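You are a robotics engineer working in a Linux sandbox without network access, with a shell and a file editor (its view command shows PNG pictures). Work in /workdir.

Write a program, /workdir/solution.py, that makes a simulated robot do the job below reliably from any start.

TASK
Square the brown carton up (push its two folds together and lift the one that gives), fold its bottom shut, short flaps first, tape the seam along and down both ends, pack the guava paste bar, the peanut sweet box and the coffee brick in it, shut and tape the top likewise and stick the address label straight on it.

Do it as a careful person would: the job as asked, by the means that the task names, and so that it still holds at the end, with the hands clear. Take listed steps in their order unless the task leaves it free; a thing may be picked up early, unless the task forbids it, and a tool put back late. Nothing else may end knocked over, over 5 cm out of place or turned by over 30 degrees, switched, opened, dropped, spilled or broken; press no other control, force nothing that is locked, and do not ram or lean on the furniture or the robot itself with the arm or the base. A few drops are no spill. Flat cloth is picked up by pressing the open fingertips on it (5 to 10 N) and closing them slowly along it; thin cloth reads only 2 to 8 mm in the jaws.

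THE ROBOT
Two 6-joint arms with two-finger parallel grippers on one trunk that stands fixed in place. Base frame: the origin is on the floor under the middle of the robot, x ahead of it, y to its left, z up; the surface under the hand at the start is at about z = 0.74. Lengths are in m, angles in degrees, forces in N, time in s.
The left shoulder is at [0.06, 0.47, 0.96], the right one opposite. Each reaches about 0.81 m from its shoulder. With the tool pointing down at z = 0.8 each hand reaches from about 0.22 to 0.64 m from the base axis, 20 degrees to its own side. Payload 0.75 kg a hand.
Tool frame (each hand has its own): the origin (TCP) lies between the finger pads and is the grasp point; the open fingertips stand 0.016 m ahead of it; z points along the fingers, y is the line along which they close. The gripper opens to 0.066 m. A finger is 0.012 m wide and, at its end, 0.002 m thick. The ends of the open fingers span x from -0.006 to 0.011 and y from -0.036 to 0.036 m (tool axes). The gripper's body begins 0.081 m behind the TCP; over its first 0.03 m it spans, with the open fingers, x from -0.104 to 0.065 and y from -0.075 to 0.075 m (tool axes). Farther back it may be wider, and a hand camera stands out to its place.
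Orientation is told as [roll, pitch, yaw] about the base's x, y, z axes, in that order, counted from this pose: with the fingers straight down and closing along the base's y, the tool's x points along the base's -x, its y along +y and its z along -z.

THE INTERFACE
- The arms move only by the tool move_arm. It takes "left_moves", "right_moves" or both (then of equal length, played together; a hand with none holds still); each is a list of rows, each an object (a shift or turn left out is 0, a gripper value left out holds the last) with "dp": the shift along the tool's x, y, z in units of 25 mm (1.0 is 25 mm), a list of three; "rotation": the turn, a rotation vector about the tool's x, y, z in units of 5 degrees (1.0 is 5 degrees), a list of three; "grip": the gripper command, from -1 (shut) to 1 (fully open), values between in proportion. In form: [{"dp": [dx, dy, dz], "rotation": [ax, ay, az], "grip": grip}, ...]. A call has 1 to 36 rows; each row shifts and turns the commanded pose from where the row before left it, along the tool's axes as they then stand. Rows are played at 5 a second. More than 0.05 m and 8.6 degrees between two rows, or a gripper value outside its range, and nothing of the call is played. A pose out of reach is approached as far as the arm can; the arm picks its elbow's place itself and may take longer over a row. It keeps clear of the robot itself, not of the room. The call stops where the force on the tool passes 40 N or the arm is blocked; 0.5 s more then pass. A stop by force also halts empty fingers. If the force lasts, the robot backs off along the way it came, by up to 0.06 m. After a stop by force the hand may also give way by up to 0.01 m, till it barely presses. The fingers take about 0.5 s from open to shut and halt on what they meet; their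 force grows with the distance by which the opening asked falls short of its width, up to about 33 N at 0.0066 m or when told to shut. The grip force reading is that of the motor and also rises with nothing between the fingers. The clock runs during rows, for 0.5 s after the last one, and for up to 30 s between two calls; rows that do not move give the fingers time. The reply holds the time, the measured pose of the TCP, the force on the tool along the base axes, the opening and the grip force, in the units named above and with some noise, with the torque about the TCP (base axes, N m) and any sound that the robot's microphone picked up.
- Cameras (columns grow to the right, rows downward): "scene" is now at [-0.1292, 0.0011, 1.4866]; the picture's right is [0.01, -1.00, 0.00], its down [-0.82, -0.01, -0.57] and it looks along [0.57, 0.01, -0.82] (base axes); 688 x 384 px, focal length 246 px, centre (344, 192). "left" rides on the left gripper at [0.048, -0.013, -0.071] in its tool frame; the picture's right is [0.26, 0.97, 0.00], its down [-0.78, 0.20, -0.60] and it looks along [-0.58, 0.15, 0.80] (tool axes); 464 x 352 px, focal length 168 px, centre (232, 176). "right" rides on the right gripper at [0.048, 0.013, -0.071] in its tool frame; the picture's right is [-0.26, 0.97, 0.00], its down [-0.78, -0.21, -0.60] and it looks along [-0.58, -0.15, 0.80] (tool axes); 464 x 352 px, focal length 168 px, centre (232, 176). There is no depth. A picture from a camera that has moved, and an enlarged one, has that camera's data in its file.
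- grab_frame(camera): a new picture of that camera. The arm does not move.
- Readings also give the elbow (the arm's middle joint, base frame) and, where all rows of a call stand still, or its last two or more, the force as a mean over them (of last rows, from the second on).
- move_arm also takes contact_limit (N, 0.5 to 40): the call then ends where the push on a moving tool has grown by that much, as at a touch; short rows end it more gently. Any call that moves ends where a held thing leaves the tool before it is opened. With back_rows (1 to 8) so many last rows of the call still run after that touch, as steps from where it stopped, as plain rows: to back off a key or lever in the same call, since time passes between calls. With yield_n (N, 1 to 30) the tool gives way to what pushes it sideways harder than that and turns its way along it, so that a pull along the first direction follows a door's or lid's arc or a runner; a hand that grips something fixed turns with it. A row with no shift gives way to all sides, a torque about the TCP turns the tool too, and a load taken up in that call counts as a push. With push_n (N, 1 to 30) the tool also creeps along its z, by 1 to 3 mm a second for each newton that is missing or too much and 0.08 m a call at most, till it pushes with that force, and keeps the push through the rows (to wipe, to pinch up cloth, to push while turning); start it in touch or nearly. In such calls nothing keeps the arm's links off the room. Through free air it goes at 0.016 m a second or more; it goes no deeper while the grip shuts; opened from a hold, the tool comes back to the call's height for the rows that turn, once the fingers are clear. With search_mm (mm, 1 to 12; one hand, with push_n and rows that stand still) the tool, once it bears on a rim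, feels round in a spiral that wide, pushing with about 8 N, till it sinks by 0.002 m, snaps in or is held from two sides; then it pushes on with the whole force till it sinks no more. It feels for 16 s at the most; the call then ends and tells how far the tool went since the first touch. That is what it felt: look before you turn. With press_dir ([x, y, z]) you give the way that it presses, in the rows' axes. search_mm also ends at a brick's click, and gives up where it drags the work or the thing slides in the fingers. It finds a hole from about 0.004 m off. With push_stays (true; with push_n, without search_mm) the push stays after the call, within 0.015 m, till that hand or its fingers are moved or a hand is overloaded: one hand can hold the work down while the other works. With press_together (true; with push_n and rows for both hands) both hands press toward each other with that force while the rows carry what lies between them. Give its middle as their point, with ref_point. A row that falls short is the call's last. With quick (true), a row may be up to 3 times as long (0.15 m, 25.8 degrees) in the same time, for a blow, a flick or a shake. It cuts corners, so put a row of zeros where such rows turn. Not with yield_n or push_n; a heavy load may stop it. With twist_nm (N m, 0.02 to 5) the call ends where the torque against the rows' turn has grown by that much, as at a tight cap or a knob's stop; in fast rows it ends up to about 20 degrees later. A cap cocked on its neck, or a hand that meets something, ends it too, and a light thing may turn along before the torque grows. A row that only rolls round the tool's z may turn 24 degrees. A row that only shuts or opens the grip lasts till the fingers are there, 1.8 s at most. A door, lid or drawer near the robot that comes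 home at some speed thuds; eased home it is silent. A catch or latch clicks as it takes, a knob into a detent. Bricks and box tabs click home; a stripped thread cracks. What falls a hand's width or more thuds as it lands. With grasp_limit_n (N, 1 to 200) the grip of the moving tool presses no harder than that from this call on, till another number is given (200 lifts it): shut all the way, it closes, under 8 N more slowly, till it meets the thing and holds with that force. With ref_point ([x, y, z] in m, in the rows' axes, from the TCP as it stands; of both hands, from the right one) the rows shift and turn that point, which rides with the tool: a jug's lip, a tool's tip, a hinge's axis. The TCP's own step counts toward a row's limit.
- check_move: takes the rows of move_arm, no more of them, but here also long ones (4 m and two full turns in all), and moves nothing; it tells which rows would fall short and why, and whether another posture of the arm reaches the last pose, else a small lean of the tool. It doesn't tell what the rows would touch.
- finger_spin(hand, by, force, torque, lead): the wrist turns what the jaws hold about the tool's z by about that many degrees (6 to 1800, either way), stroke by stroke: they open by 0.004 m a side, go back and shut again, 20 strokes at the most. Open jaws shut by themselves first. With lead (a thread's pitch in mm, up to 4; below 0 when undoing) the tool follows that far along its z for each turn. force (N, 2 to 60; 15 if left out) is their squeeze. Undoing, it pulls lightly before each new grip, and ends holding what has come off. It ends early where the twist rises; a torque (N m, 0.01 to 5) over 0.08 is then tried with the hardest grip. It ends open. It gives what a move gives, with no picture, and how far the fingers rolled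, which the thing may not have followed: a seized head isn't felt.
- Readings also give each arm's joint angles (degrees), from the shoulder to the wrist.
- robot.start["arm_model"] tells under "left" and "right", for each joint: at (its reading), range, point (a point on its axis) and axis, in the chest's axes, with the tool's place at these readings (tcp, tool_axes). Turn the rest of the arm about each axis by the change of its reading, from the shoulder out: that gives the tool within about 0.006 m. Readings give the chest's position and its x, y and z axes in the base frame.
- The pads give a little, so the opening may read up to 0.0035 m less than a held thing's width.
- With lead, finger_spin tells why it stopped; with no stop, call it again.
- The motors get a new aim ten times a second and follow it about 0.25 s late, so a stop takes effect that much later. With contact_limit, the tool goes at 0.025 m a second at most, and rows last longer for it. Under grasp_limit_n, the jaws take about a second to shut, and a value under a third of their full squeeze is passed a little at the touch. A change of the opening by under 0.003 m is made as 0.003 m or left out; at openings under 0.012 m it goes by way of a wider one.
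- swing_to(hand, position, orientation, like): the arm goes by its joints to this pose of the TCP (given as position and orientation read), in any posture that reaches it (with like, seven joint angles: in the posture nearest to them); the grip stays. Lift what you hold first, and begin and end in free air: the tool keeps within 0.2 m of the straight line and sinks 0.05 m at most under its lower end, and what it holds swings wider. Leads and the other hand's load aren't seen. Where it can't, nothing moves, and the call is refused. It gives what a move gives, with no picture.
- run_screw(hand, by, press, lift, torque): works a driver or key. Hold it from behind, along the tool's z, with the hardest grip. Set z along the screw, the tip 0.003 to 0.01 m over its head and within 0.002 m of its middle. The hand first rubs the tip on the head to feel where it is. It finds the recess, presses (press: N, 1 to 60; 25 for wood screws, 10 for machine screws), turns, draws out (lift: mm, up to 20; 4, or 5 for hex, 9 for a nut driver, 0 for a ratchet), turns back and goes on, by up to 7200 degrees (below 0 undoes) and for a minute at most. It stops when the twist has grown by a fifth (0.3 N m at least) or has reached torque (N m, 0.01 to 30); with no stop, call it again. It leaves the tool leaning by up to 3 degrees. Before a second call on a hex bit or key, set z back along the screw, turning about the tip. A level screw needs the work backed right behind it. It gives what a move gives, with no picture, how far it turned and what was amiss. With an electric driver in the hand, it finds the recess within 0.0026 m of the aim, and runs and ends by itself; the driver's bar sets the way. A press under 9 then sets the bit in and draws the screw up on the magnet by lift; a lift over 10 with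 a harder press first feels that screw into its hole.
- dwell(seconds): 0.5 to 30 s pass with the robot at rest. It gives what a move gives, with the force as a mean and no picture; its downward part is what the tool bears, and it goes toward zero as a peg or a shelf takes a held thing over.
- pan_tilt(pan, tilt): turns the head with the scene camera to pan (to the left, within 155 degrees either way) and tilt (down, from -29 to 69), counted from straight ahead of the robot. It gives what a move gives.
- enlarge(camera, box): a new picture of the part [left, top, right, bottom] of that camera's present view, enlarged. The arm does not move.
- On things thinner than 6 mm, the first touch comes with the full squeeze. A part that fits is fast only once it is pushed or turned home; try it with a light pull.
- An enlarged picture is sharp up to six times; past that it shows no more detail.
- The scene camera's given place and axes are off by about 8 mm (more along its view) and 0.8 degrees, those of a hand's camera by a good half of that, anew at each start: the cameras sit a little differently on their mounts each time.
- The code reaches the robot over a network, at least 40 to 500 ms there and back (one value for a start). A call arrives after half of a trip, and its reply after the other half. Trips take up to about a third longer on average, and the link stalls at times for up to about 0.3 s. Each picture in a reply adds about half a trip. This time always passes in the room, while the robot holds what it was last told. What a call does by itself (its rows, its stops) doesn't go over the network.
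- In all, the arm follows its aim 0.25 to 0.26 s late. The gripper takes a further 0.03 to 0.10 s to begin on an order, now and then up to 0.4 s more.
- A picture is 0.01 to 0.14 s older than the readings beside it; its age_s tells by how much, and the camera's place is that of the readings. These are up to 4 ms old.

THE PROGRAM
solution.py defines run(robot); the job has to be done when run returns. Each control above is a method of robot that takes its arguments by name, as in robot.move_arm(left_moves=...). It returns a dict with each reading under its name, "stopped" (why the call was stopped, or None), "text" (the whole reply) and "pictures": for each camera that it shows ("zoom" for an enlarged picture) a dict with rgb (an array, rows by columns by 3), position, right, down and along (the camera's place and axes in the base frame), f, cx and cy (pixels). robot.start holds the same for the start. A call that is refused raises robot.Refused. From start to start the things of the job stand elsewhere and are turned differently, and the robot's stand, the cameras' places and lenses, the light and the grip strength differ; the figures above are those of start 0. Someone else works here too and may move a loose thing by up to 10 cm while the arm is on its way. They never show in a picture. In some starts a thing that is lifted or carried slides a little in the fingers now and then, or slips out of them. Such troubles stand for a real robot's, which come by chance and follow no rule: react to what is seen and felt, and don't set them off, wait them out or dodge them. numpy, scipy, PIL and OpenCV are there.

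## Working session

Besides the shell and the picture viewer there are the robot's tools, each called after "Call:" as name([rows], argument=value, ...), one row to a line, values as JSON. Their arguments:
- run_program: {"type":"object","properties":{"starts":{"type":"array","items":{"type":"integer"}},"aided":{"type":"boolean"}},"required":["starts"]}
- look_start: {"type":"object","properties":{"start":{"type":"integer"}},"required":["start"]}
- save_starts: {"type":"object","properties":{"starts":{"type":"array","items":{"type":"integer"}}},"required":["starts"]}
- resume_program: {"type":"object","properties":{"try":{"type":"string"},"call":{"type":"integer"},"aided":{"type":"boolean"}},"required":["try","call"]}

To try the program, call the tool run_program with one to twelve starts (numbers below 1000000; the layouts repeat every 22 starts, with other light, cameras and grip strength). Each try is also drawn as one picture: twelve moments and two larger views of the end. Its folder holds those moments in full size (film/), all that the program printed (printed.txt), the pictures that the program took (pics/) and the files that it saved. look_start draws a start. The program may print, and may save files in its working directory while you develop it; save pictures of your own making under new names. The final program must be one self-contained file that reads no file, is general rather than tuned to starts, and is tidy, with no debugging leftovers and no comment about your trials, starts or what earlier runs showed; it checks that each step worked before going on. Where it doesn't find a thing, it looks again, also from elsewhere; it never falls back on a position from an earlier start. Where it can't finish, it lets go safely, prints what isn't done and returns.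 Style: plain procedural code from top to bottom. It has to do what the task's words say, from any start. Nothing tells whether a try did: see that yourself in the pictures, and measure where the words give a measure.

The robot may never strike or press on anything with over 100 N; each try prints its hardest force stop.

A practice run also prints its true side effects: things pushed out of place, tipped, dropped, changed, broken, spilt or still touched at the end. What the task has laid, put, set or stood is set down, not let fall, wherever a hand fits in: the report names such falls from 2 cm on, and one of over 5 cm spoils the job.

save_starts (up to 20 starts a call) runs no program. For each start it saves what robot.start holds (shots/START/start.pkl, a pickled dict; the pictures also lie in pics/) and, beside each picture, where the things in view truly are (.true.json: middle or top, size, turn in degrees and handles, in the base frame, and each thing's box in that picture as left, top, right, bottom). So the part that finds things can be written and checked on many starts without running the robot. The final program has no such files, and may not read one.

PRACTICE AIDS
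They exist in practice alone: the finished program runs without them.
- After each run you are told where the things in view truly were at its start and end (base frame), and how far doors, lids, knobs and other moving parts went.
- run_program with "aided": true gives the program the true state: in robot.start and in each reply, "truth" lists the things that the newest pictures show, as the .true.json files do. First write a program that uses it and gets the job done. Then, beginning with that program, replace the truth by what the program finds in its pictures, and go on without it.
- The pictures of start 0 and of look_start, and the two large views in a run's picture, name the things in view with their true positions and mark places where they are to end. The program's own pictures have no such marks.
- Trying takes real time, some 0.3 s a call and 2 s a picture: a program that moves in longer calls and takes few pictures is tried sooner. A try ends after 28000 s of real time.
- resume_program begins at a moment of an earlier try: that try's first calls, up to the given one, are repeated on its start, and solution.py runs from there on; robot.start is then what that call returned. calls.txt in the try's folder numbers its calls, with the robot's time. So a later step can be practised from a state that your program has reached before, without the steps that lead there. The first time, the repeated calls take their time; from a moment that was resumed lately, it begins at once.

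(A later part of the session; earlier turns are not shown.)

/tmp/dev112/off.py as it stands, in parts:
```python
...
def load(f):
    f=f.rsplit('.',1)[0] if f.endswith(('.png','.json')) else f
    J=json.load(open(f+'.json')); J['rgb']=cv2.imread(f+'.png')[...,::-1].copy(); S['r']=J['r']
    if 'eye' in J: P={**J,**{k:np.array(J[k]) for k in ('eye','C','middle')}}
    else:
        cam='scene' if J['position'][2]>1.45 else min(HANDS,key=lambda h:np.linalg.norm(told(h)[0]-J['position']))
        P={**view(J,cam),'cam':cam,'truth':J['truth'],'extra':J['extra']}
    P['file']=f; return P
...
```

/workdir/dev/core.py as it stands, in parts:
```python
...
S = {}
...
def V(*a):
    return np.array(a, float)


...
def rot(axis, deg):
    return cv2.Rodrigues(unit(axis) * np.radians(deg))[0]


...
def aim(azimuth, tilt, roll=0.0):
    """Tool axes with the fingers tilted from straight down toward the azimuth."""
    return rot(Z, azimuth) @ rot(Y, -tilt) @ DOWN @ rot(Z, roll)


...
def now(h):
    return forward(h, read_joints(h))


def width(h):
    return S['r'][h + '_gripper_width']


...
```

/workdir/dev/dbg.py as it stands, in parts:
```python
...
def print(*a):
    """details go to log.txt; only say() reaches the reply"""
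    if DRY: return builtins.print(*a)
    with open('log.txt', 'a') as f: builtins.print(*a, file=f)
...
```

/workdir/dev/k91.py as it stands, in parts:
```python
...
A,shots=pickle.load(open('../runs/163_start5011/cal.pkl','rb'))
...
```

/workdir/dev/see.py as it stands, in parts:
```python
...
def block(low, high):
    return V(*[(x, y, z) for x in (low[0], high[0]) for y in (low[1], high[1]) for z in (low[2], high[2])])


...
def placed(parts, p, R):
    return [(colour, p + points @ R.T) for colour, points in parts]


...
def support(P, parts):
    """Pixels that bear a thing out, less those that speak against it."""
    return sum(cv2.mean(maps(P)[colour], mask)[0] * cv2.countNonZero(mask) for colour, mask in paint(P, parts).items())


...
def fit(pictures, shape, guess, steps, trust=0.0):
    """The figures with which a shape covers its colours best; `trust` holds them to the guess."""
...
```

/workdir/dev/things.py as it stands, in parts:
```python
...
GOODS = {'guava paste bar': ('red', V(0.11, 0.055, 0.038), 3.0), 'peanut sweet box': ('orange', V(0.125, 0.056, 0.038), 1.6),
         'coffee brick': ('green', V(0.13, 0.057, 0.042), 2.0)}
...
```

View /tmp/m.png

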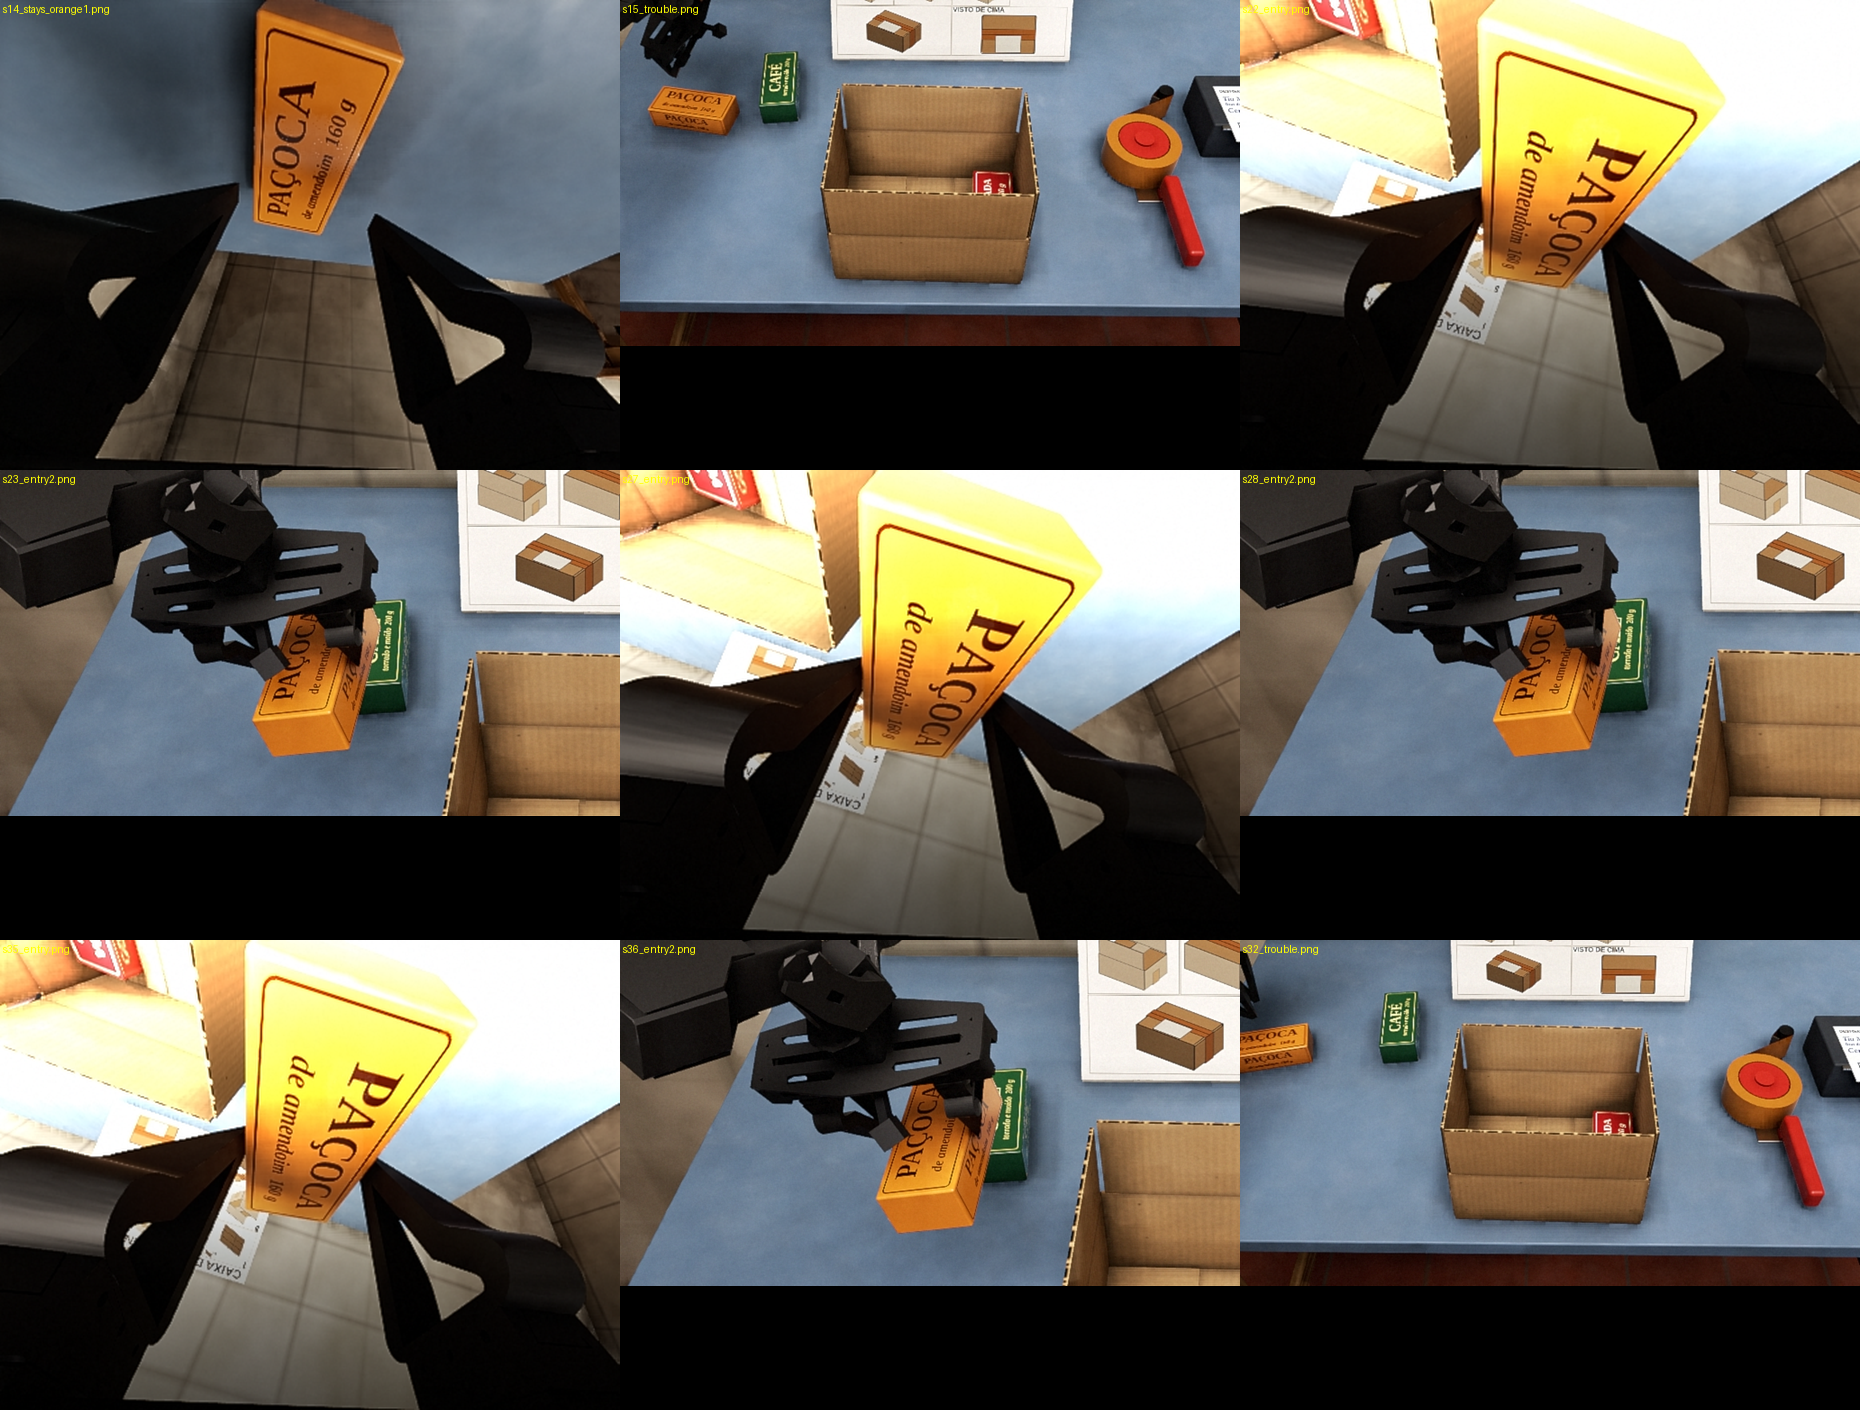

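```bash
cd /workdir/dev; cat see.py; cat things.py
```

```text
# ---------------------------------------------------------------- finding things

def balance(P):
    """Gains that take most of the light's tint out of the head's pictures, judged by a view of the whole room."""
    tint = np.log(P['rgb'].mean((0, 1)) / (122, 114, 104))
    return np.exp(0.85 * (tint.mean() - tint))


def colours(P):
    """For each colour of interest, a map that is 1 where it shows, -1 where it does not, and 0 where it may be hidden."""
    balanced = (P['rgb'] * P['gains'] / 255).astype('f')
    hue, sat, val = cv2.split(cv2.cvtColor(cv2.GaussianBlur(balanced, (0, 0), 0.8), cv2.COLOR_RGB2HSV))
    warm, red, green, blue = (hue > 17) & (hue < 50), (hue < 10) | (hue > 335), (hue > 60) & (hue < 175), (hue > 185) & (hue < 270)
    shows = {'brown': warm & (sat > np.where(val > 0.7, 0.24, 0.3)) & (sat <= 0.7), 'orange': warm & (sat > 0.7), 'amber': warm & (sat > 0.4),
             'white': (sat < np.where(blue, 0.15, 0.24)) & (val > 0.55), 'red': red & (sat > 0.45), 'green': green & (sat > 0.3),
             'not blue': ~blue & (sat > 0.15), 'grey': (sat < np.where(blue, 0.15, 0.3)) & (val > 0.33) & (val < 0.8)}
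    hidden = (val < 0.09) | (val < 0.45) & ((sat * val < 0.05) | ~blue & (sat < 0.3))
    result = {name: np.where(cv2.morphologyEx(mask.astype(np.uint8), cv2.MORPH_CLOSE, np.ones((7, 7))), 1.0, -1.0) for name, mask in shows.items()}
    result['brown'][shows['orange'] | shows['red'] | shows['green'] | shows['white']] = 0
    for name, tint in (('red', red | (hue > 290) | shows['brown']), ('orange', warm & (val > 0.75)), ('green', green | shows['brown']), ('not blue', sat < 0.15),
                       ('grey', shows['brown'])):
        result[name][(result[name] < 0) & (tint | shows['white'])] = 0
    return {name: (values * (~hidden | shows[name] & (name == 'grey'))).astype('f') for name, values in result.items()}


def block(low, high):
    return V(*[(x, y, z) for x in (low[0], high[0]) for y in (low[1], high[1]) for z in (low[2], high[2])])


def drum(x, y, radius, *heights):
    return V(*[V(x, y, z) + radius * along(a) for z in heights for a in range(0, 360, 12)])


def placed(parts, p, R):
    return [(colour, p + points @ R.T) for colour, points in parts]


def paint(P, parts):
    """Where each colour of a thing should show. Its parts are convex, and later ones cover earlier ones."""
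    canvas, names = np.zeros(P['rgb'].shape[:2], np.uint8), sorted({colour for colour, _ in parts})
    for colour, points in parts:
        outline = cv2.convexHull(np.clip(16 * project(P, points), -1e5, 1e5).astype(np.int32))
        cv2.fillConvexPoly(canvas, outline, 1 + names.index(colour), shift=4)
    return {colour: cv2.inRange(canvas, 1 + k, 1 + k) for k, colour in enumerate(names)}


def maps(P):
    if 'maps' not in P:
        P['maps'] = colours(P)
    return P['maps']


def support(P, parts):
    """Pixels that bear a thing out, less those that speak against it."""
    return sum(cv2.mean(maps(P)[colour], mask)[0] * cv2.countNonZero(mask) for colour, mask in paint(P, parts).items())


def shares(pictures, parts):
    """How much of a thing is in sight, how much of that has the thing's colour, and how much of what lies round it."""
    inside, around = [], []
    for P in pictures:
        for colour, mask in paint(P, parts).items():
            inside.append(maps(P)[colour][mask > 0])
            around.append(maps(P)[colour][cv2.dilate(mask, np.ones((25, 25))) > cv2.dilate(mask, np.ones((9, 9)))])
    inside, around = np.concatenate(inside), np.concatenate(around)
    shown = np.count_nonzero(inside)
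    return shown / (len(inside) + 1), np.sum(inside > 0) / (shown + 1), np.sum(around > 0) / (len(around) + 1)


def fit(pictures, shape, guess, steps, trust=0.0):
    """The figures with which a shape covers its colours best; `trust` holds them to the guess."""
    def misfit(x):
        return trust * x @ x - sum(support(P, shape(*(guess + x * steps))) for P in pictures)
    x = np.zeros(len(steps))
    for size in (1, -0.4, 0.15):
        simplex = x + size * np.eye(len(x) + 1, len(x), -1)
        x = minimize(misfit, x, method='Nelder-Mead', options={'initial_simplex': simplex, 'xatol': 0.01, 'fatol': 5}).x
    return guess + x * steps


def within(p, region):
    return all(low < value < high for value, low, high in zip(p, *region))


def merit(P, parts):
    """The support for a thing, which counts for little where its colours go on round it, as those of the floor would."""
    return support(P, parts) * np.interp(shares([P], parts)[2], (0.1, 0.3), (1, 0.1))


def search(P, shape, turns, region):
    """Guesses at a thing's place and turn, from the patches of its colours: one for each form that it may have, the best first."""
    def ranked(guesses):
        return sorted((guess for guess in guesses if within(guess, region)), key=lambda guess: -merit(P, shape(*guess)))
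    patches, guesses = {'grey': np.zeros((0, 2))}, []
    for turn in turns:
        for colour, points in dict(shape(0, 0, *turn)).items():
            if colour not in patches:
                _, _, stats, middles = cv2.connectedComponentsWithStats((maps(P)[colour] > 0).astype(np.uint8))
                patches[colour] = middles[1:][stats[1:, 4] > 40]
            guesses += [V(*p[:2], *turn) for p in land(P, patches[colour], points.mean(0)) - points.mean(0)]
    best = {}
    for guess in ranked(guesses):
        best.setdefault(tuple(guess[3:]), guess)
    return ranked(V(*fit([P], lambda *x: shape(*x, *form), guess[:3], V(0.008, 0.008, 4)), *form) for form, guess in best.items())


def framed(P, parts):
    return all(within(project(P, points.mean(0)), ((0, 0), P['rgb'].shape[1::-1])) for _, points in parts)


# ---------------------------------------------------------------- the things' shapes

GOODS = {'guava paste bar': ('red', V(0.11, 0.055, 0.038), 3.0), 'peanut sweet box': ('orange', V(0.125, 0.056, 0.038), 1.6),
         'coffee brick': ('green', V(0.13, 0.057, 0.042), 2.0)}
GUN = [('orange', drum(0.0355, 0.011, 0.052, -0.024, 0.024)), ('red', drum(0.0355, 0.011, 0.036, 0.026)),
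       ('red', block((-0.153, -0.0268, -0.014), (-0.025, -0.0078, 0.014)))]
GUN_BACK = [GUN[0], ('red', drum(0.0355, 0.011, 0.036, -0.024)),
            ('grey', np.insert(V((-45, -28), (-45, 26), (68, 25), (148, -47), (141, -57)), 2, -27, axis=1) / 1000),
            ('red', block((-0.153, -0.0268, -0.014), (-0.055, -0.0078, 0.014)))]
BAND = [('amber', np.r_[drum(0.1415, -0.0505, 0.0125, -0.024, 0.024), drum(0.087, 0.015, 0, -0.024, 0.024)])]
LABEL = [('white', block((-0.057, -0.038, 0), (0.057, 0.038, 0)))]
INVERTED, UPRIGHT, GUN_LEVEL, FEEDER = 0.187, 0.1025, 0.769, 0.815


def flat_on(parts, z):
    """A shape for fit(): the parts, lying level at the height z."""
    return lambda x, y, yaw: placed(parts, V(x, y, z), rot(Z, yaw))


def ware(name):
    colour, size, _ = GOODS[name]
    return flat_on([(colour, block(-size / 2, size / 2))], TABLE + size[2] / 2)


def gun_rest(x, y, yaw, roll=0):
    """The origin and axes of the tape gun, lying on its plate or rolled from there by quarter turns."""
    quarters = round(roll / 90) % 4
    rise, pitch = ((0, 0), (0.016, 7), (0, 0), (0.02, 22))[quarters]
    return V(x, y, GUN_LEVEL + rise), rot(Z, yaw) @ rot(Y, -pitch) @ rot(X, 90 * quarters)


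def lying_gun(*x):
    p, R = gun_rest(*x)
    return placed(GUN if R[:, 2] @ (HEAD - p) > 0 else GUN_BACK, p, R)


def tube(x, y, yaw, angle=2):
    """The carton lying on its front wall, whose middle is at x, y, with the side walls raised by the angle."""
    up = 0.17 * rot(X, -max(angle, 2)) @ -Y
    ring = [V(0, e, z) + k * up for e in (-0.1225, 0.1225) for k in (0, 1) for z in (0.001, 0.007)]
    return placed([('brown', V(*[p + u * X for p in ring for u in (-0.135, 0.135)]))], V(x, y, TABLE), rot(Z, yaw))


def carton(rim, short, near, far):
    """The standing carton, with its short flaps and its near and far long flap bent in by these angles."""
    parts = []
    for s, long in ((-1, near), (1, far)):
        parts.append(block((-0.082, -0.002, 0), (0.082, 0.002, 0.085)) @ rot(X, s * short).T + V(0, s * 0.1215, rim - 0.003))
        parts.append(block((-0.002, -0.118, 0), (0.002, 0.118, 0.085)) @ rot(Y, -s * long).T + V(s * 0.0865, 0, rim))
    parts.append(block((-0.0885, -0.1235, 0), (0.0885, 0.1235, rim)))
    return flat_on([('brown', points) for points in parts], TABLE)


def confirm(shape, guess, span, camera='scene', trust=0.0):
    """The figures of a thing that should be near the guess, from an enlarged picture; None if it isn't there."""
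    colour, points = shape(*guess)[-1]
    P = close_up(points.mean(0), span, camera)
    x = fit([P], shape, guess, V(0.008, 0.008, 4, 8)[:len(guess)], trust)
    visible, coloured, spilt = shares([P], shape(*x)); seen(P, shape, guess, x, camera, visible, coloured, spilt, trust)
    least = {'brown': 0.86 if trust else 0.92, 'not blue': 0.9}.get(colour, 0.77)
    return x if visible > 0.4 and coloured > least and (spilt < 0.4 or colour == 'not blue') else None


def find(what, shape, turns, side, span, region=None):
    """Look for a thing on the table: with the head, and with the hands from several places if the head fails or has misled them."""
    spots = [(x, s * y) for x, y in ((0.36, 0.35), (0.46, 0.45), (0.34, 0.2), (0.3, 0.55)) for s in ([side] if side else (1, -1))]
    turns = V(*turns).reshape(len(turns), -1)
    region = np.c_[region or ((0.26, 0 if side > 0 else -0.65), (0.85, 0 if side < 0 else 0.65)), turns[[0, -1], 0] + (-30, 30)]
    for spot in spots + [None] if S.pop('misled', False) else [None, None] + spots:
        camera = 'scene'
        if spot:
            camera = HANDS[spot[1] < 0]
            swing(camera, (V(*spot, 1.08), DOWN))
            wait(0.5)
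        P = picture(camera)
        if side and 'carton' in S:  # shaded card would pass for orange
            maps(P)['orange'][cv2.dilate(paint(P, standing(*S['carton']))['brown'], np.ones((13, 13))) > 0] = 0
        for guess in search(P, shape, turns, region):
            x = confirm(shape, guess, span, camera)
            x = x if x is None else confirm(shape, x, span, camera)
            if x is not None and within(x, region) and framed(P, shape(*x)):
                return x
        withdraw()
    raise Trouble('the %s is nowhere to be seen' % what)


def find_ware(name):
    return find(name, ware(name), range(0, 180, 15), 1, 0.4)


def find_gun():
    """The place and turn of the tape gun, and its roll, which is 0 if it lies right way up."""
    turns = [(yaw, roll) for yaw in range(-180, 180, 10) for roll in range(0, 360, 90)]
    x = find('tape gun', lying_gun, turns, -1, 0.7, ((0.3, -0.58), (0.82, 0.12)))
    return x[:3], round(x[3] / 90) % 4 * 90


def standing(x, y, yaw, shut=0):
    """The standing carton, as far as it has been folded, or with its long flaps as far in as `shut`."""
    return carton(S['rim'], S['short'], max(S['near'], shut), max(S['far'], shut))(x, y, yaw)


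def carton_place():
    return V(*S['carton'][:2], TABLE), S['carton'][2]


def find_carton():
    """The middle and turn of the standing carton."""
    x = confirm(standing, S['carton'], 0.8)
    if x is None:
        x = find('carton', standing, [(S['carton'][2] + turn, shut) for turn in range(-45, 46, 15) for shut in (0, 52, 90)], 0, 0.8)
        if x[3] > 35:
            S['near'] = S['far'] = max(S['far'], min(x[3], 90))
    S['carton'] = x[:3]
    return carton_place()


def stays(shape, x, span, camera='scene', trust=40):
    """Make sure, with the hands close to a thing, that it has not been moved. Returns where it is seen."""
    again = confirm(shape, x, span, camera, trust)
    if again is None and camera in HANDS:
        again = confirm(lambda *y: [('not blue', points) for _, points in shape(*y)], x, span, camera, trust)
    if again is None or np.linalg.norm((again - x)[:2]) > 0.015 or abs(again[2] - x[2]) > 6:
        S['misled'] = camera in HANDS
        raise Trouble('something was moved while the hand was on its way')
    return again


def carton_stays():
    stays(standing, S['carton'], 0.8, trust=400)
```

```bash
cd /workdir/dev; cat cam.py; ls
```

```text
# ---------------------------------------------------------------- cameras

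def posed(P, offset, mount):
    """The picture with its camera's true place and axes, given the joints' offsets and the cameras' seats on their mounts."""
    camera, q, eye, C = P['told']
    eye, C = eye + C @ mount[camera][:3], C @ turned(mount[camera][3:])
    if camera in HANDS:
        (p, R), (true_p, true_R) = forward(camera, q), forward(camera, q + offset[camera])
        eye, C = true_p + true_R @ R.T @ (eye - p), true_R @ R.T @ C
    return {**P, 'eye': eye, 'C': C}


def view(P, camera):
    q = read_joints(camera) - S['offset'][camera] if camera in HANDS else None
    return posed({'rgb': np.ascontiguousarray(P['rgb']), 'gains': S['gains'].get(camera, 1), 'f': P['f'], 'middle': V(P['cx'], P['cy']) - 0.5,
                  'told': (camera, q, V(*P['position']), np.stack([P['right'], P['down'], P['along']], 1))}, S['offset'], S['mount'])


def project(P, points):
    d = (points - P['eye']) @ P['C']
    return P['middle'] + P['f'] * d[..., :2] / np.maximum(d[..., 2:], 0.01)


def rays(P, pixels):
    return np.insert((pixels - P['middle']) / P['f'], 2, 1, axis=-1) @ P['C'].T


def land(P, pixels, point, normal=Z):
    """Where the rays through some pixels meet a plane."""
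    d = rays(P, pixels)
    return P['eye'] + d * ((point - P['eye']) @ normal / (d @ normal))[..., None]


def sample(P, values, points):
    """The values that a map of the picture has along rows of points."""
    return cv2.remap(values, project(P, points).astype('f'), None, cv2.INTER_LINEAR)


def picture(camera):
    P = view(take(S['robot'].grab_frame(camera=camera))['pictures'][camera], camera)
    S['whole'][camera] = P, now(camera) if camera in HANDS else None
    return P


def close_up(point, span, camera='scene'):
    """An enlarged picture of what lies round a point, about `span` metres wide."""
    P, pose = S['whole'][camera]
    if camera in HANDS:
        p, R = now(camera)
        point = pose[0] + pose[1] @ R.T @ (point - p)
    size = V(*P['rgb'].shape[1::-1])
    half = size / 2 * min(1, P['f'] * span / np.linalg.norm(point - P['eye']) / size[0])
    c = np.clip(project(P, point), half, size - half)
    return view(take(S['robot'].enlarge(camera=camera, box=[*map(float, c - half), *map(float, c + half)]))['pictures']['zoom'], camera)
all.py
cal.py
cal_start4.pkl
cal_start5.pkl
cam.py
chk.py
core.py
cv1.py
dbg.py
dry.py
e41.py
e42.py
e43.py
e44.py
e45.py
e46.py
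e50.py
e51.py
e52.py
e53.py
e_res.py
e_t.py
final.py
flap.py
insp.py
job.py
k100.py
k101.py
k102.py
k103.py
k104.py
k105.py
k106.py
k107.py
k108.py
k109.py
k110.py
k111.py
k112.py
k113.py
k114.py
k115.py
k116.py
k117.py
k118.py
k119.py
k120.py
k16.py
k18.py
k19.py
k20.py
k21.py
k22.py
k23.py
k24.py
k25.py
k26.py
k27.py
k30.py
k31.py
k32.py
k33.py
k34.py
k35.py
k36.py
k37.py
k38.py
k40.py
k41.py
k42.py
k43.py
k50.py
k51.py
k52.py
k53.py
k54.py
k60.py
k61.py
k62.py
k63.py
k64.py
k65.py
k70.py
k71.py
k72.py
k73.py
k74.py
k80.py
k81.py
k82.py
k83.py
k84.py
k85.py
k86.py
k87.py
k88.py
k89.py
k90.py
k91.py
k92.py
k93.py
k94.py
k95.py
k96.py
k97.py
k98.py
k99.py
label.py
last.sh
lay.py
layouts.json
lg.sh
look.py
marg.py
mk.sh
mont.py
off.py
old
ov.py
pack.py
rect.py
res.sh
see.py
sq.py
sub.py
tape.py
things.py
tp.py
turn.py
x1.py
x10.py
x11.py
x12.py
x13.py
x14.py
x2.py
x3.py
x4.py
x5.py
x6.py
x7.py
x8.py
x9.py
```

```bash
cd /workdir/dev; grep -l "entry" k*.py; cat dbg.py; cat off.py; ls ../runs/*/s*_entry.png | wc -l; cat k120.py
```

```text
k54.py
k64.py
import json
np.set_printoptions(precision=4, suppress=True, linewidth=200)
T = {}
HEARD=[]
def heard():
    h=','.join(HEARD); HEARD.clear(); return h and 'HEARD '+h
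def note(r):
    S['calls'] = S.get('calls', -1) + 1
    if r.get('heard'): HEARD.append(r['heard'])
    for t in r.get('truth', []): T[t['name'].replace('brown carton ', '')] = dict(t, at=S['r']['clock'])
DRY=False
def expect(f):
    if not f(): raise SystemExit('expect')
def said(why):
    if 'reach' in why: print([(k,v) for k,v in S['r'].items() if 'reach' in k])
    print('  stop:', re.sub(r'stopped in |the force on the tool |; the commanded.*| by as much as was asked|\(the readings.*?\)', '', why))
def check_reach(h, pose, q):
    if margin(h, pose, q) < -3 and S.get('warned') != S['r']['clock']: print('  !reach', h, pose[0], q.round()); S['warned'] = S['r']['clock']
def tell(*a): print('  ',*[np.round(x,3) if isinstance(x,(np.ndarray,tuple)) else x for x in a])
def snap(name, p=(0.42, 0.0, 0.85), span=0.8, cam='scene'):
    if DRY: return
    if cam not in S['whole']: picture(cam)
    P = picture(cam) if (span is None or cam!='scene' and span==0.8) else close_up(V(*p), span, cam)
    keep(name, P); return P
def preset(k):
    """calibration of start 4 or 5, for resumed experiments"""
    o,m=CAL[k]
    for h in HANDS: S['offset'][h]=V(*o[h]); adopt(h)
    for c in m: S['mount'][c]=V(*m[c])
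    for c in m: picture(c)
CAL={4: ({'left': [0.9154, -0.2947, 0.1355, -1.8893, 1.3519, -1.3371], 'right': [-1.4699, -0.3031, -0.0953, 4.6031, 1.4582, 2.4503]}, {'left': [-0.0002, 0.0022, 0.0013, 0.2342, 0.349, -0.196], 'right': [0.0002, 0.0013, -0.0007, 0.2928, 0.0021, -0.0226], 'scene': [-0.0048, 0.0002, 0.019, 0.4811, -0.6196, -0.0441]}), 5: ({'left': [1.4463, -0.2844, 0.251, -2.6118, 0.3499, 1.3432], 'right': [-1.1647, 0.1252, -0.3412, 4.1278, -0.6461, -2.4669]}, {'left': [-0.0045, -0.0026, -0.007, 0.1322, -0.0987, 0.0588], 'right': [0.0012, -0.0038, -0.0025, 0.2167, -0.1618, -0.024], 'scene': [0.0064, -0.0045, -0.0021, 0.257, -0.6133, -0.7371]})}
def plain(v):
    if isinstance(v, dict): return {k: plain(x) for k, x in v.items()}
    if isinstance(v, (list, tuple)): return [plain(x) for x in v]
    return v.tolist() if isinstance(v, (np.ndarray, np.generic)) else v
def keep(name, P, **extra):
    if DRY: return
    S['n'] = S.get('n', 0) + 1
    cv2.imwrite('s%02d_%s.png' % (S['n'], name), P['rgb'][..., ::-1])
    json.dump(plain({k: v for k, v in P.items() if k not in ('rgb','maps')} | {'truth': T, 'extra': extra, 'cal': [S['offset'],S['mount']], 'r': {k: v for k, v in S['r'].items() if k.startswith(('left', 'right', 'clock'))}}), open('s%02d_%s.json' % (S['n'], name), 'w'))
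def sh(tag, *hs, a=False):
    t = ' '.join('|%s %s lag %s F%s' % (h[0], ' '.join('%.0f' % (1000*x) for x in now(h)[0]), ','.join('%.0f' % (1000*x) for x in lag(h)), ','.join('%.0f' % x for x in force(h))) + (' w%.1f' % (1000*width(h)) if 0.001 < width(h) < 0.064 else '') for h in hs)
    print('%s %.0fs %s %s %s' % (tag, S['r']['clock'], t, angles() if a else '', heard()))
def angles():
    if not T: return ''
    return ' '.join('%s=%.0f' % (''.join(w[0] for w in k.split()), t['now']) for k, t in sorted(T.items(), key=lambda kv: kv[0].split()[::-1]) if 'now' in t and t['at'] == S['r']['clock'] and abs(t['now']) > 2.5 and abs(t['now']-90) > 1.1 and k not in ('back wall','right wall')) + ''.join(' %s%s %s' % (k[:2], [round(1000*x) for x in T[k].get('top', T[k].get('centre'))], T[k].get('yaw','')) for k in ([k for k in ('inside','brown carton','back wall') if k in T and T[k]['at'] == S['r']['clock']][:1]))

import builtins, traceback
def print(*a):
    """details go to log.txt; only say() reaches the reply"""
    if DRY: return builtins.print(*a)
    with open('log.txt', 'a') as f: builtins.print(*a, file=f)
def say(*a):
    print(*a)
    if not DRY: builtins.print(*a)
def seen(P, shape, guess, x, camera, visible, coloured, spilt, trust=0):
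    parts = shape(*x); name = parts[-1][0].replace(' ','') + str(len(parts)); im = P['rgb'].copy()
    print('   %s %s %s %s moved %s vis %.2f col %.2f spilt %.2f' % ('seen stays' if trust else 'seen', name, camera, np.round(x * (1000, 1000, 1, 1)[:len(x)]).astype(int), np.round((x - guess) * (1000, 1000, 1, 1)[:len(x)]).astype(int), visible, coloured, spilt))
    if coloured < 0.9 or visible < 0.5 or trust and camera in HANDS:
        keep(('poor_' if coloured < 0.9 or visible < 0.5 else 'stays_') + name, P, guess=guess, x=x, outline=[[c, p] for c, p in parts])
def where(e):
    return ' '.join('%s:%d' % (f.name, f.lineno) for f in traceback.extract_tb(e.__traceback__) if f.name not in ('attempt', 'play', 'move', 'go', 'require', 'run', 'main', 'do_steps'))
def failed(step, trouble):
    say('TROUBLE #%d %.0fs %s | %s' % (S['calls'], S['r']['clock'], str(trouble)[:150], where(trouble))); sh('at', *HANDS); snap('trouble')
    S['troubles'] = S.get('troubles', 0) + 1
    if S['troubles'] >= GIVE_UP and 'moved while' not in str(trouble): raise SystemExit('trouble')
GIVE_UP = 12
def calibrated(sightings):
    print('sightings', len(sightings), 'CAL', plain([{k: v.round(4) for k, v in S[n].items()} for n in ('offset', 'mount')]))
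def fitted(pictures, parts):
    if DRY: return
    for P in pictures:
        im=P['rgb'].copy()
        for m in paint(P, parts).values(): cv2.drawContours(im, cv2.findContours(m, cv2.RETR_LIST, cv2.CHAIN_APPROX_NONE)[0], -1, (0, 255, 0), 1)
        keep('fit', {**P, 'rgb': im})
def rolled(w, m, yaw, rim, h=None):
    if DRY: return
    B = np.stack([along(yaw + 90), along(yaw), Z], 1); p, R = now('right'); f = lambda v: ','.join('%.0f' % x for x in v)
    print('   roll %.0f,%.0f,%.0f at %s F %s w%.1f %s' % (1000 * w[0], 1000 * w[1], w[2], f(1000 * (p + R @ S['gun'][0] - m - (rim + 0.002) * Z) @ B), f(force('right') @ B), 1000 * width('right'), heard()))
def do_steps(first, last=99):
    for k, (what, step, *args) in list(enumerate(STEPS))[first:last + 1]:
        print('STEP %d #%d %.0fs %s %s' % (k, S['calls'], S['r']['clock'], what, plain([S[k] for k in ('carton','rim','short','near','far','gun place') if k in S]))); S['step'] = k
        attempt(step, *args)
    say('ALL DONE %.0fs' % S['r']['clock'])
def recall(run):
    """calibration from an earlier run's log, for resumed experiments"""
    CAL['x'] = eval(run); preset('x')
def run(robot):
    begin(robot)
    try: main(robot)
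    except BaseException as e:
        say('ABORT step', S.get('step'), repr(e), '' if isinstance(e, SystemExit) else where(e))
def gun_truth():
    for cam in ('scene','right','left'):
        take(S['robot'].grab_frame(camera=cam)); t=T.get('red tape gun')
        if t and t['at']==S['r']['clock']: break
    else: print('  gun unseen')
    c=V(*t['centre'])
    if t['tilt']<2: return c, rot(Z,t['yaw'])
    G0=now('right')[1]@S['gun'][1]
    def res(v):
        G=Rot.from_rotvec(v).as_matrix()@G0
        return np.r_[(G@V(-0.0954,-0.0173,0)-(V(*t['handles'][0])-c))/0.001,(np.degrees(np.arccos(G[2,2]))-t['tilt'])/0.5,(np.degrees(v)@G0[:,0])/0.3]
    return c, Rot.from_rotvec(least_squares(res,np.zeros(3)).x).as_matrix()@G0
def box_now():
    t=T['brown carton']; ts=[T[k] for k in ('left wall','right wall','back wall') if k in T]
    if T['left wall']['at']==T.get('right wall',{'at':0})['at']>t['at']:
        a=[T[k] for k in ('left wall','right wall')]; m=(V(*a[0]['centre'])+V(*a[1]['centre']))/2; return V(m[0],m[1],TABLE), wrap(heading(V(*a[0]['centre'])-m)-90-45,180)+45
    o=max(ts,key=lambda v:v['at']); yaw=wrap(t['yaw']+90-45,180)+45; c=V(*t['centre']); n=along(yaw)*np.sign((V(*o['centre'])-c)@along(yaw))
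    return V(*(c+0.0867*n)[:2],TABLE), yaw
def gs(w,m,yaw,rim,h0=None):
    r0=S['r']; gs1(w,m,yaw,rim); S['r']={**S['r'],'heard':r0.get('heard','')}
def gs1(w,m,yaw,rim):
    """true roller in the box's axes; twist of the gun in the grip about its own handle, pivot and roller axes"""
    h=heard(); c,G=gun_truth(); mt,yt=box_now(); B=np.stack([along(yaw+90),along(yaw),Z],1); p,R=now('right'); f=lambda v:','.join('%.0f'%x for x in v)
    r=(c+G@ROLLER-mt-(rim+0.002)*Z)@np.stack([along(yt+90),along(yt),Z],1)
    print('   roll %.0f,%.0f,%.0f fk %s true %s psi%.0f axis %s twist %s F %s w%.1f box %s %s'%(1000*w[0],1000*w[1],w[2],f(1000*(p+R@S['gun'][0]-m-(rim+0.002)*Z)@B),f(1000*r),np.degrees(np.arctan2(-G[:,0]@B[:,0],-G[2,0])),f(np.degrees(V(G[:,2]@along(yt+90),G[2,2]))),f(rotvec(S['gun'][1].T@R.T@G)),f(force('right')@B),1000*width('right'),f([*(1000*(mt-m)@B)[:2],yt-yaw]),h))
def views(tag,m,yaw,rim):
    if DRY: return
    c,G=gun_truth(); box=box_now(); p,R=now('right'); ex=dict(gun=[c,G],box=box,seen=[m,yaw],hand=[p,R],held=S['gun'],rim=rim)
    keep(tag+'_scene',close_up(m+(rim+0.04)*Z-0.06*along(yaw+90),0.5),**ex)
    for h in HANDS: keep(tag+'_'+h,picture(h),**ex)
def force(h): return V(*S['r'][h + '_force'])
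def sighted(m, yaw, rim):
    if DRY or not T: return
    c,G=gun_truth(); box=box_now(); P=close_up(roller()+0.03*along(yaw+90),0.25)
    keep('roller',P,gun=[c,G],box=box,seen=[m,yaw],fk=roller(),rim=rim); gs((0.06,0.012,0),m,yaw,rim)
# offline helpers
import json,glob,sys,time,pickle,os
for f in ('core','cam','see','cal','things'): exec(open(f'/workdir/dev/{f}.py').read())
np.set_printoptions(precision=2,suppress=True,linewidth=200)
def reset(): S.update(offset={h: np.zeros(6) for h in HANDS}, mount={c: np.zeros(6) for c in HANDS + ('scene',)})
reset()
def load(f):
    f=f.rsplit('.',1)[0] if f.endswith(('.png','.json')) else f
    J=json.load(open(f+'.json')); J['rgb']=cv2.imread(f+'.png')[...,::-1].copy(); S['r']=J['r']
    if 'eye' in J: P={**J,**{k:np.array(J[k]) for k in ('eye','C','middle')}}
    else:
        cam='scene' if J['position'][2]>1.45 else min(HANDS,key=lambda h:np.linalg.norm(told(h)[0]-J['position']))
        P={**view(J,cam),'cam':cam,'truth':J['truth'],'extra':J['extra']}
    P['file']=f; return P
def show(ims,cols=3,out='/tmp/m.png'):
    ims=[np.dstack([i]*3) if i.ndim==2 else i for i in ims]; H=max(i.shape[0] for i in ims); W=max(i.shape[1] for i in ims)
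    M=np.zeros((H*((len(ims)+cols-1)//cols),W*cols,3),np.uint8)
    for k,i in enumerate(ims): M[k//cols*H:k//cols*H+i.shape[0],k%cols*W:k%cols*W+i.shape[1]]=i
    cv2.imwrite(out,M[...,::-1])
def overlay(P,parts):
    im=P['rgb'].copy()
    for m in paint(P,parts).values(): cv2.drawContours(im,cv2.findContours(m,cv2.RETR_LIST,cv2.CHAIN_APPROX_NONE)[0],-1,(0,255,0),1)
    return im
266
exec(open('k115.py').read().split("\nif __name__")[0])
REG=((0.26,-0.65,-75),(0.85,0.65,75))
def one(D):
    W=[k[:-5]+'.png' for k in sorted(glob.glob(D+'/*_scene.json')) if abs(json.load(open(k))['along'][2]+0.707)<0.03]
    if len(W)<8: return
    g=balance(load(W[0]))
    for f in W[5:12]:
        P={**load(f),'gains':g}; top=patch(P,HSV(P,g),(0.48,0,0.915),(0.04,0,0),(0,0.08,0))
        if 15<top[0]<55 and top[1]>0.2:
            G=search(P,tube,[V(yaw,angle) for yaw in range(-45,46,15) for angle in (2,30,60,90)],REG)
            return f,G,[merit(P,tube(*k)) for k in G]
if __name__=='__main__':
    d={}
    for D in sorted(glob.glob('../runs/1[3-7]?_start*/pics'),key=lambda d:len(os.listdir(d))): d[int(D.split('start')[1].split('/')[0])]=D
    R=[r for r in Pool(2).map(one,list(d.values())) if r]; ok=[r for r in R if r[1][0][3]==90 and abs(r[1][0][1])<0.06 and abs(r[1][0][2])<12]; print(len(R),len(ok),np.percentile([r[2][1]/r[2][0] for r in ok],(50,95,100)))
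    for r in R:
        if not any(r is k for k in ok): print(r[0][8:],r[1][:2],np.array(r[2]))
```

```bash
cd /workdir/dev; cat k64.py; cat > k121.py <<'E'
exec(open('off.py').read())
from multiprocessing import Pool
old_colours=colours
src=open('see.py').read()
src=src.replace("'orange': warm & (sat > 0.7),","'orange': warm & (sat > 0.7) | glaring,").replace("    shows = {","    glaring = (hue >= 48) & (hue < 64) & (sat > 0.35) & (val > 0.95)\n    shows = {")
exec(src); new_colours=colours
def one(f):
    try: A,B=load(f),load(glob.glob(f.rsplit('/',1)[0]+'/s%02d_entry2.png'%(int(f.rsplit('/s',1)[1].split('_')[0])+1))[0])
    except Exception as e: return
    if 'cal' not in A: return
    S['offset']={h:V(*v) for h,v in A['cal'][0].items()}; p,R=now('left')
    for P in (A,B): P['gains']=np.array(P.get('gains',1))
    w=width('left'); out=[]
    name=min(GOODS,key=lambda n:abs({'guava paste bar':.0536,'peanut sweet box':.0551,'coffee brick':.056}[n]-w))
    M=new_colours(A); name=max(GOODS,key=lambda n:(M[GOODS[n][0]][60:200,200:300]>0).sum())
    colour,size,_=GOODS[name]
    def shape(ahead, up, pitch):
        return placed([(colour, block(-size / 2, size / 2) + V(ahead, 0, up))], p, R @ aim(0, 20).T @ rot(Y, pitch))
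    for fn,g in ((old_colours,1),(new_colours,1),(new_colours,2)):
        pictures=[{**A,'rgb':np.clip(A['rgb']*float(g),0,255).astype(np.uint8)},{**B}]
        for P in pictures: P['maps']=fn(P)
        fits = [fit(pictures, shape, V(pitch / 2000, size[2] / 2 - 0.035, pitch), V(0.005, 0.004, 5), trust=20) for pitch in (0, -60, 60)]
        scores = V(1.1, 1, 1) * [sum(support(P, shape(*x)) for P in pictures) for x in fits]
        out.append(1000*fits[scores.argmax()][0])
    return f,colour,out,(A['rgb'][...,0]>250).mean()
if __name__=='__main__':
    F=sorted(glob.glob('../runs/1[4-7]?_start*/s*_entry.png'))
    R=[r for r in Pool(2).map(one,F) if r]
    pickle.dump(R,open('/tmp/k121.pkl','wb'))
    for c in ('red','orange','green'):
        a=np.array([r[2] for r in R if r[1]==c]); print(c,len(a),np.percentile(a,(0,5,50,95,100),axis=0).T)
    for r in R:
        if np.abs(r[2]).max()>11: print(r[0][8:],r[1],np.array(r[2]),round(r[3],2))
E
time python3 k121.py
```

```text
exec(open('off.py').read())
import re
def calof(P):
    o,m=P['cal']; S['offset']={k:V(*v) for k,v in o.items()}
P=load('../runs/117_start14/s19_poor_green1'); 
m=(P['rgb']==(0,255,0)).all(-1).astype(np.uint8); P['rgb']=cv2.inpaint(P['rgb'],m,2,cv2.INPAINT_TELEA)
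sh=ware('coffee brick')
for tr in (400,100,40,10):
    x=fit([P],sh,V(0.645,0.313,48),V(0.008,0.008,4),tr); print(tr,x*(1000,1000,1),np.round(shares([P],sh(*x)),2))
# seat
def seat(P,name,guesses):
    calof(P); p,R=now('left'); colour,size,_=GOODS[name]
    def shape(ahead, up, pitch): return placed([(colour, block(-size / 2, size / 2) + V(ahead, 0, up))], p, R @ aim(0, 20).T @ rot(Y, pitch))
    xs=[fit([P], shape, V(a, size[2] / 2 - 0.035, b), V(0.005, 0.004, 5), trust=20) for a,b in guesses]
    return [(np.round(x*(1000,1000,1)).astype(int).tolist(),int(support(P,shape(*x))/100),np.round(shares([P],shape(*x))[1:],2).tolist()) for x in xs]
for f in sorted(glob.glob('../runs/117_*/s*_entry.json')):
    P=load(f); T=P['truth']; name=max(GOODS,key=lambda n:T[n]['centre'][2] if n in T else 0)
    print(f[8:22],name[:6],T[name]['tilt'],*seat(P,name,[(0.002,0),(-0.03,-60),(0.03,60)]))
red 33 [[-2.17 -1.47  2.53  6.05  7.8 ]
 [-2.17 -1.47  2.53  6.05  7.8 ]
 [-2.42 -1.51  2.69  6.19  7.07]]
orange 35 [[-3.69 -2.    4.78 22.83 24.26]
 [-3.69 -2.44  4.36 11.36 12.31]
 [-4.4  -3.74  3.57  9.32 10.62]]
green 32 [[-0.52  0.27  2.89  9.38 11.22]
 [-0.52  0.27  2.89  9.38 11.22]
 [-1.11 -0.48  2.7   8.8  10.92]]
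152_start1004/s17_entry.png orange [12.15 12.15  9.  ] 0.0
177_start8032/s19_entry.png orange [12.31 12.31 10.62] 0.0
178_start8009/s22_entry.png orange [24.26 -0.99 -1.95] 0.31
178_start8009/s27_entry.png orange [24.02 -0.01 -1.79] 0.3
178_start8009/s35_entry.png orange [22.32 -2.26 -3.45] 0.32
178_start8010/s15_entry.png orange [11.02 11.02  9.95] 0.0
178_start8044/s19_entry.png green [11.22 11.22 10.92] 0.03
real	0m46.878s
user	1m24.933s
sys	0m2.777s
```

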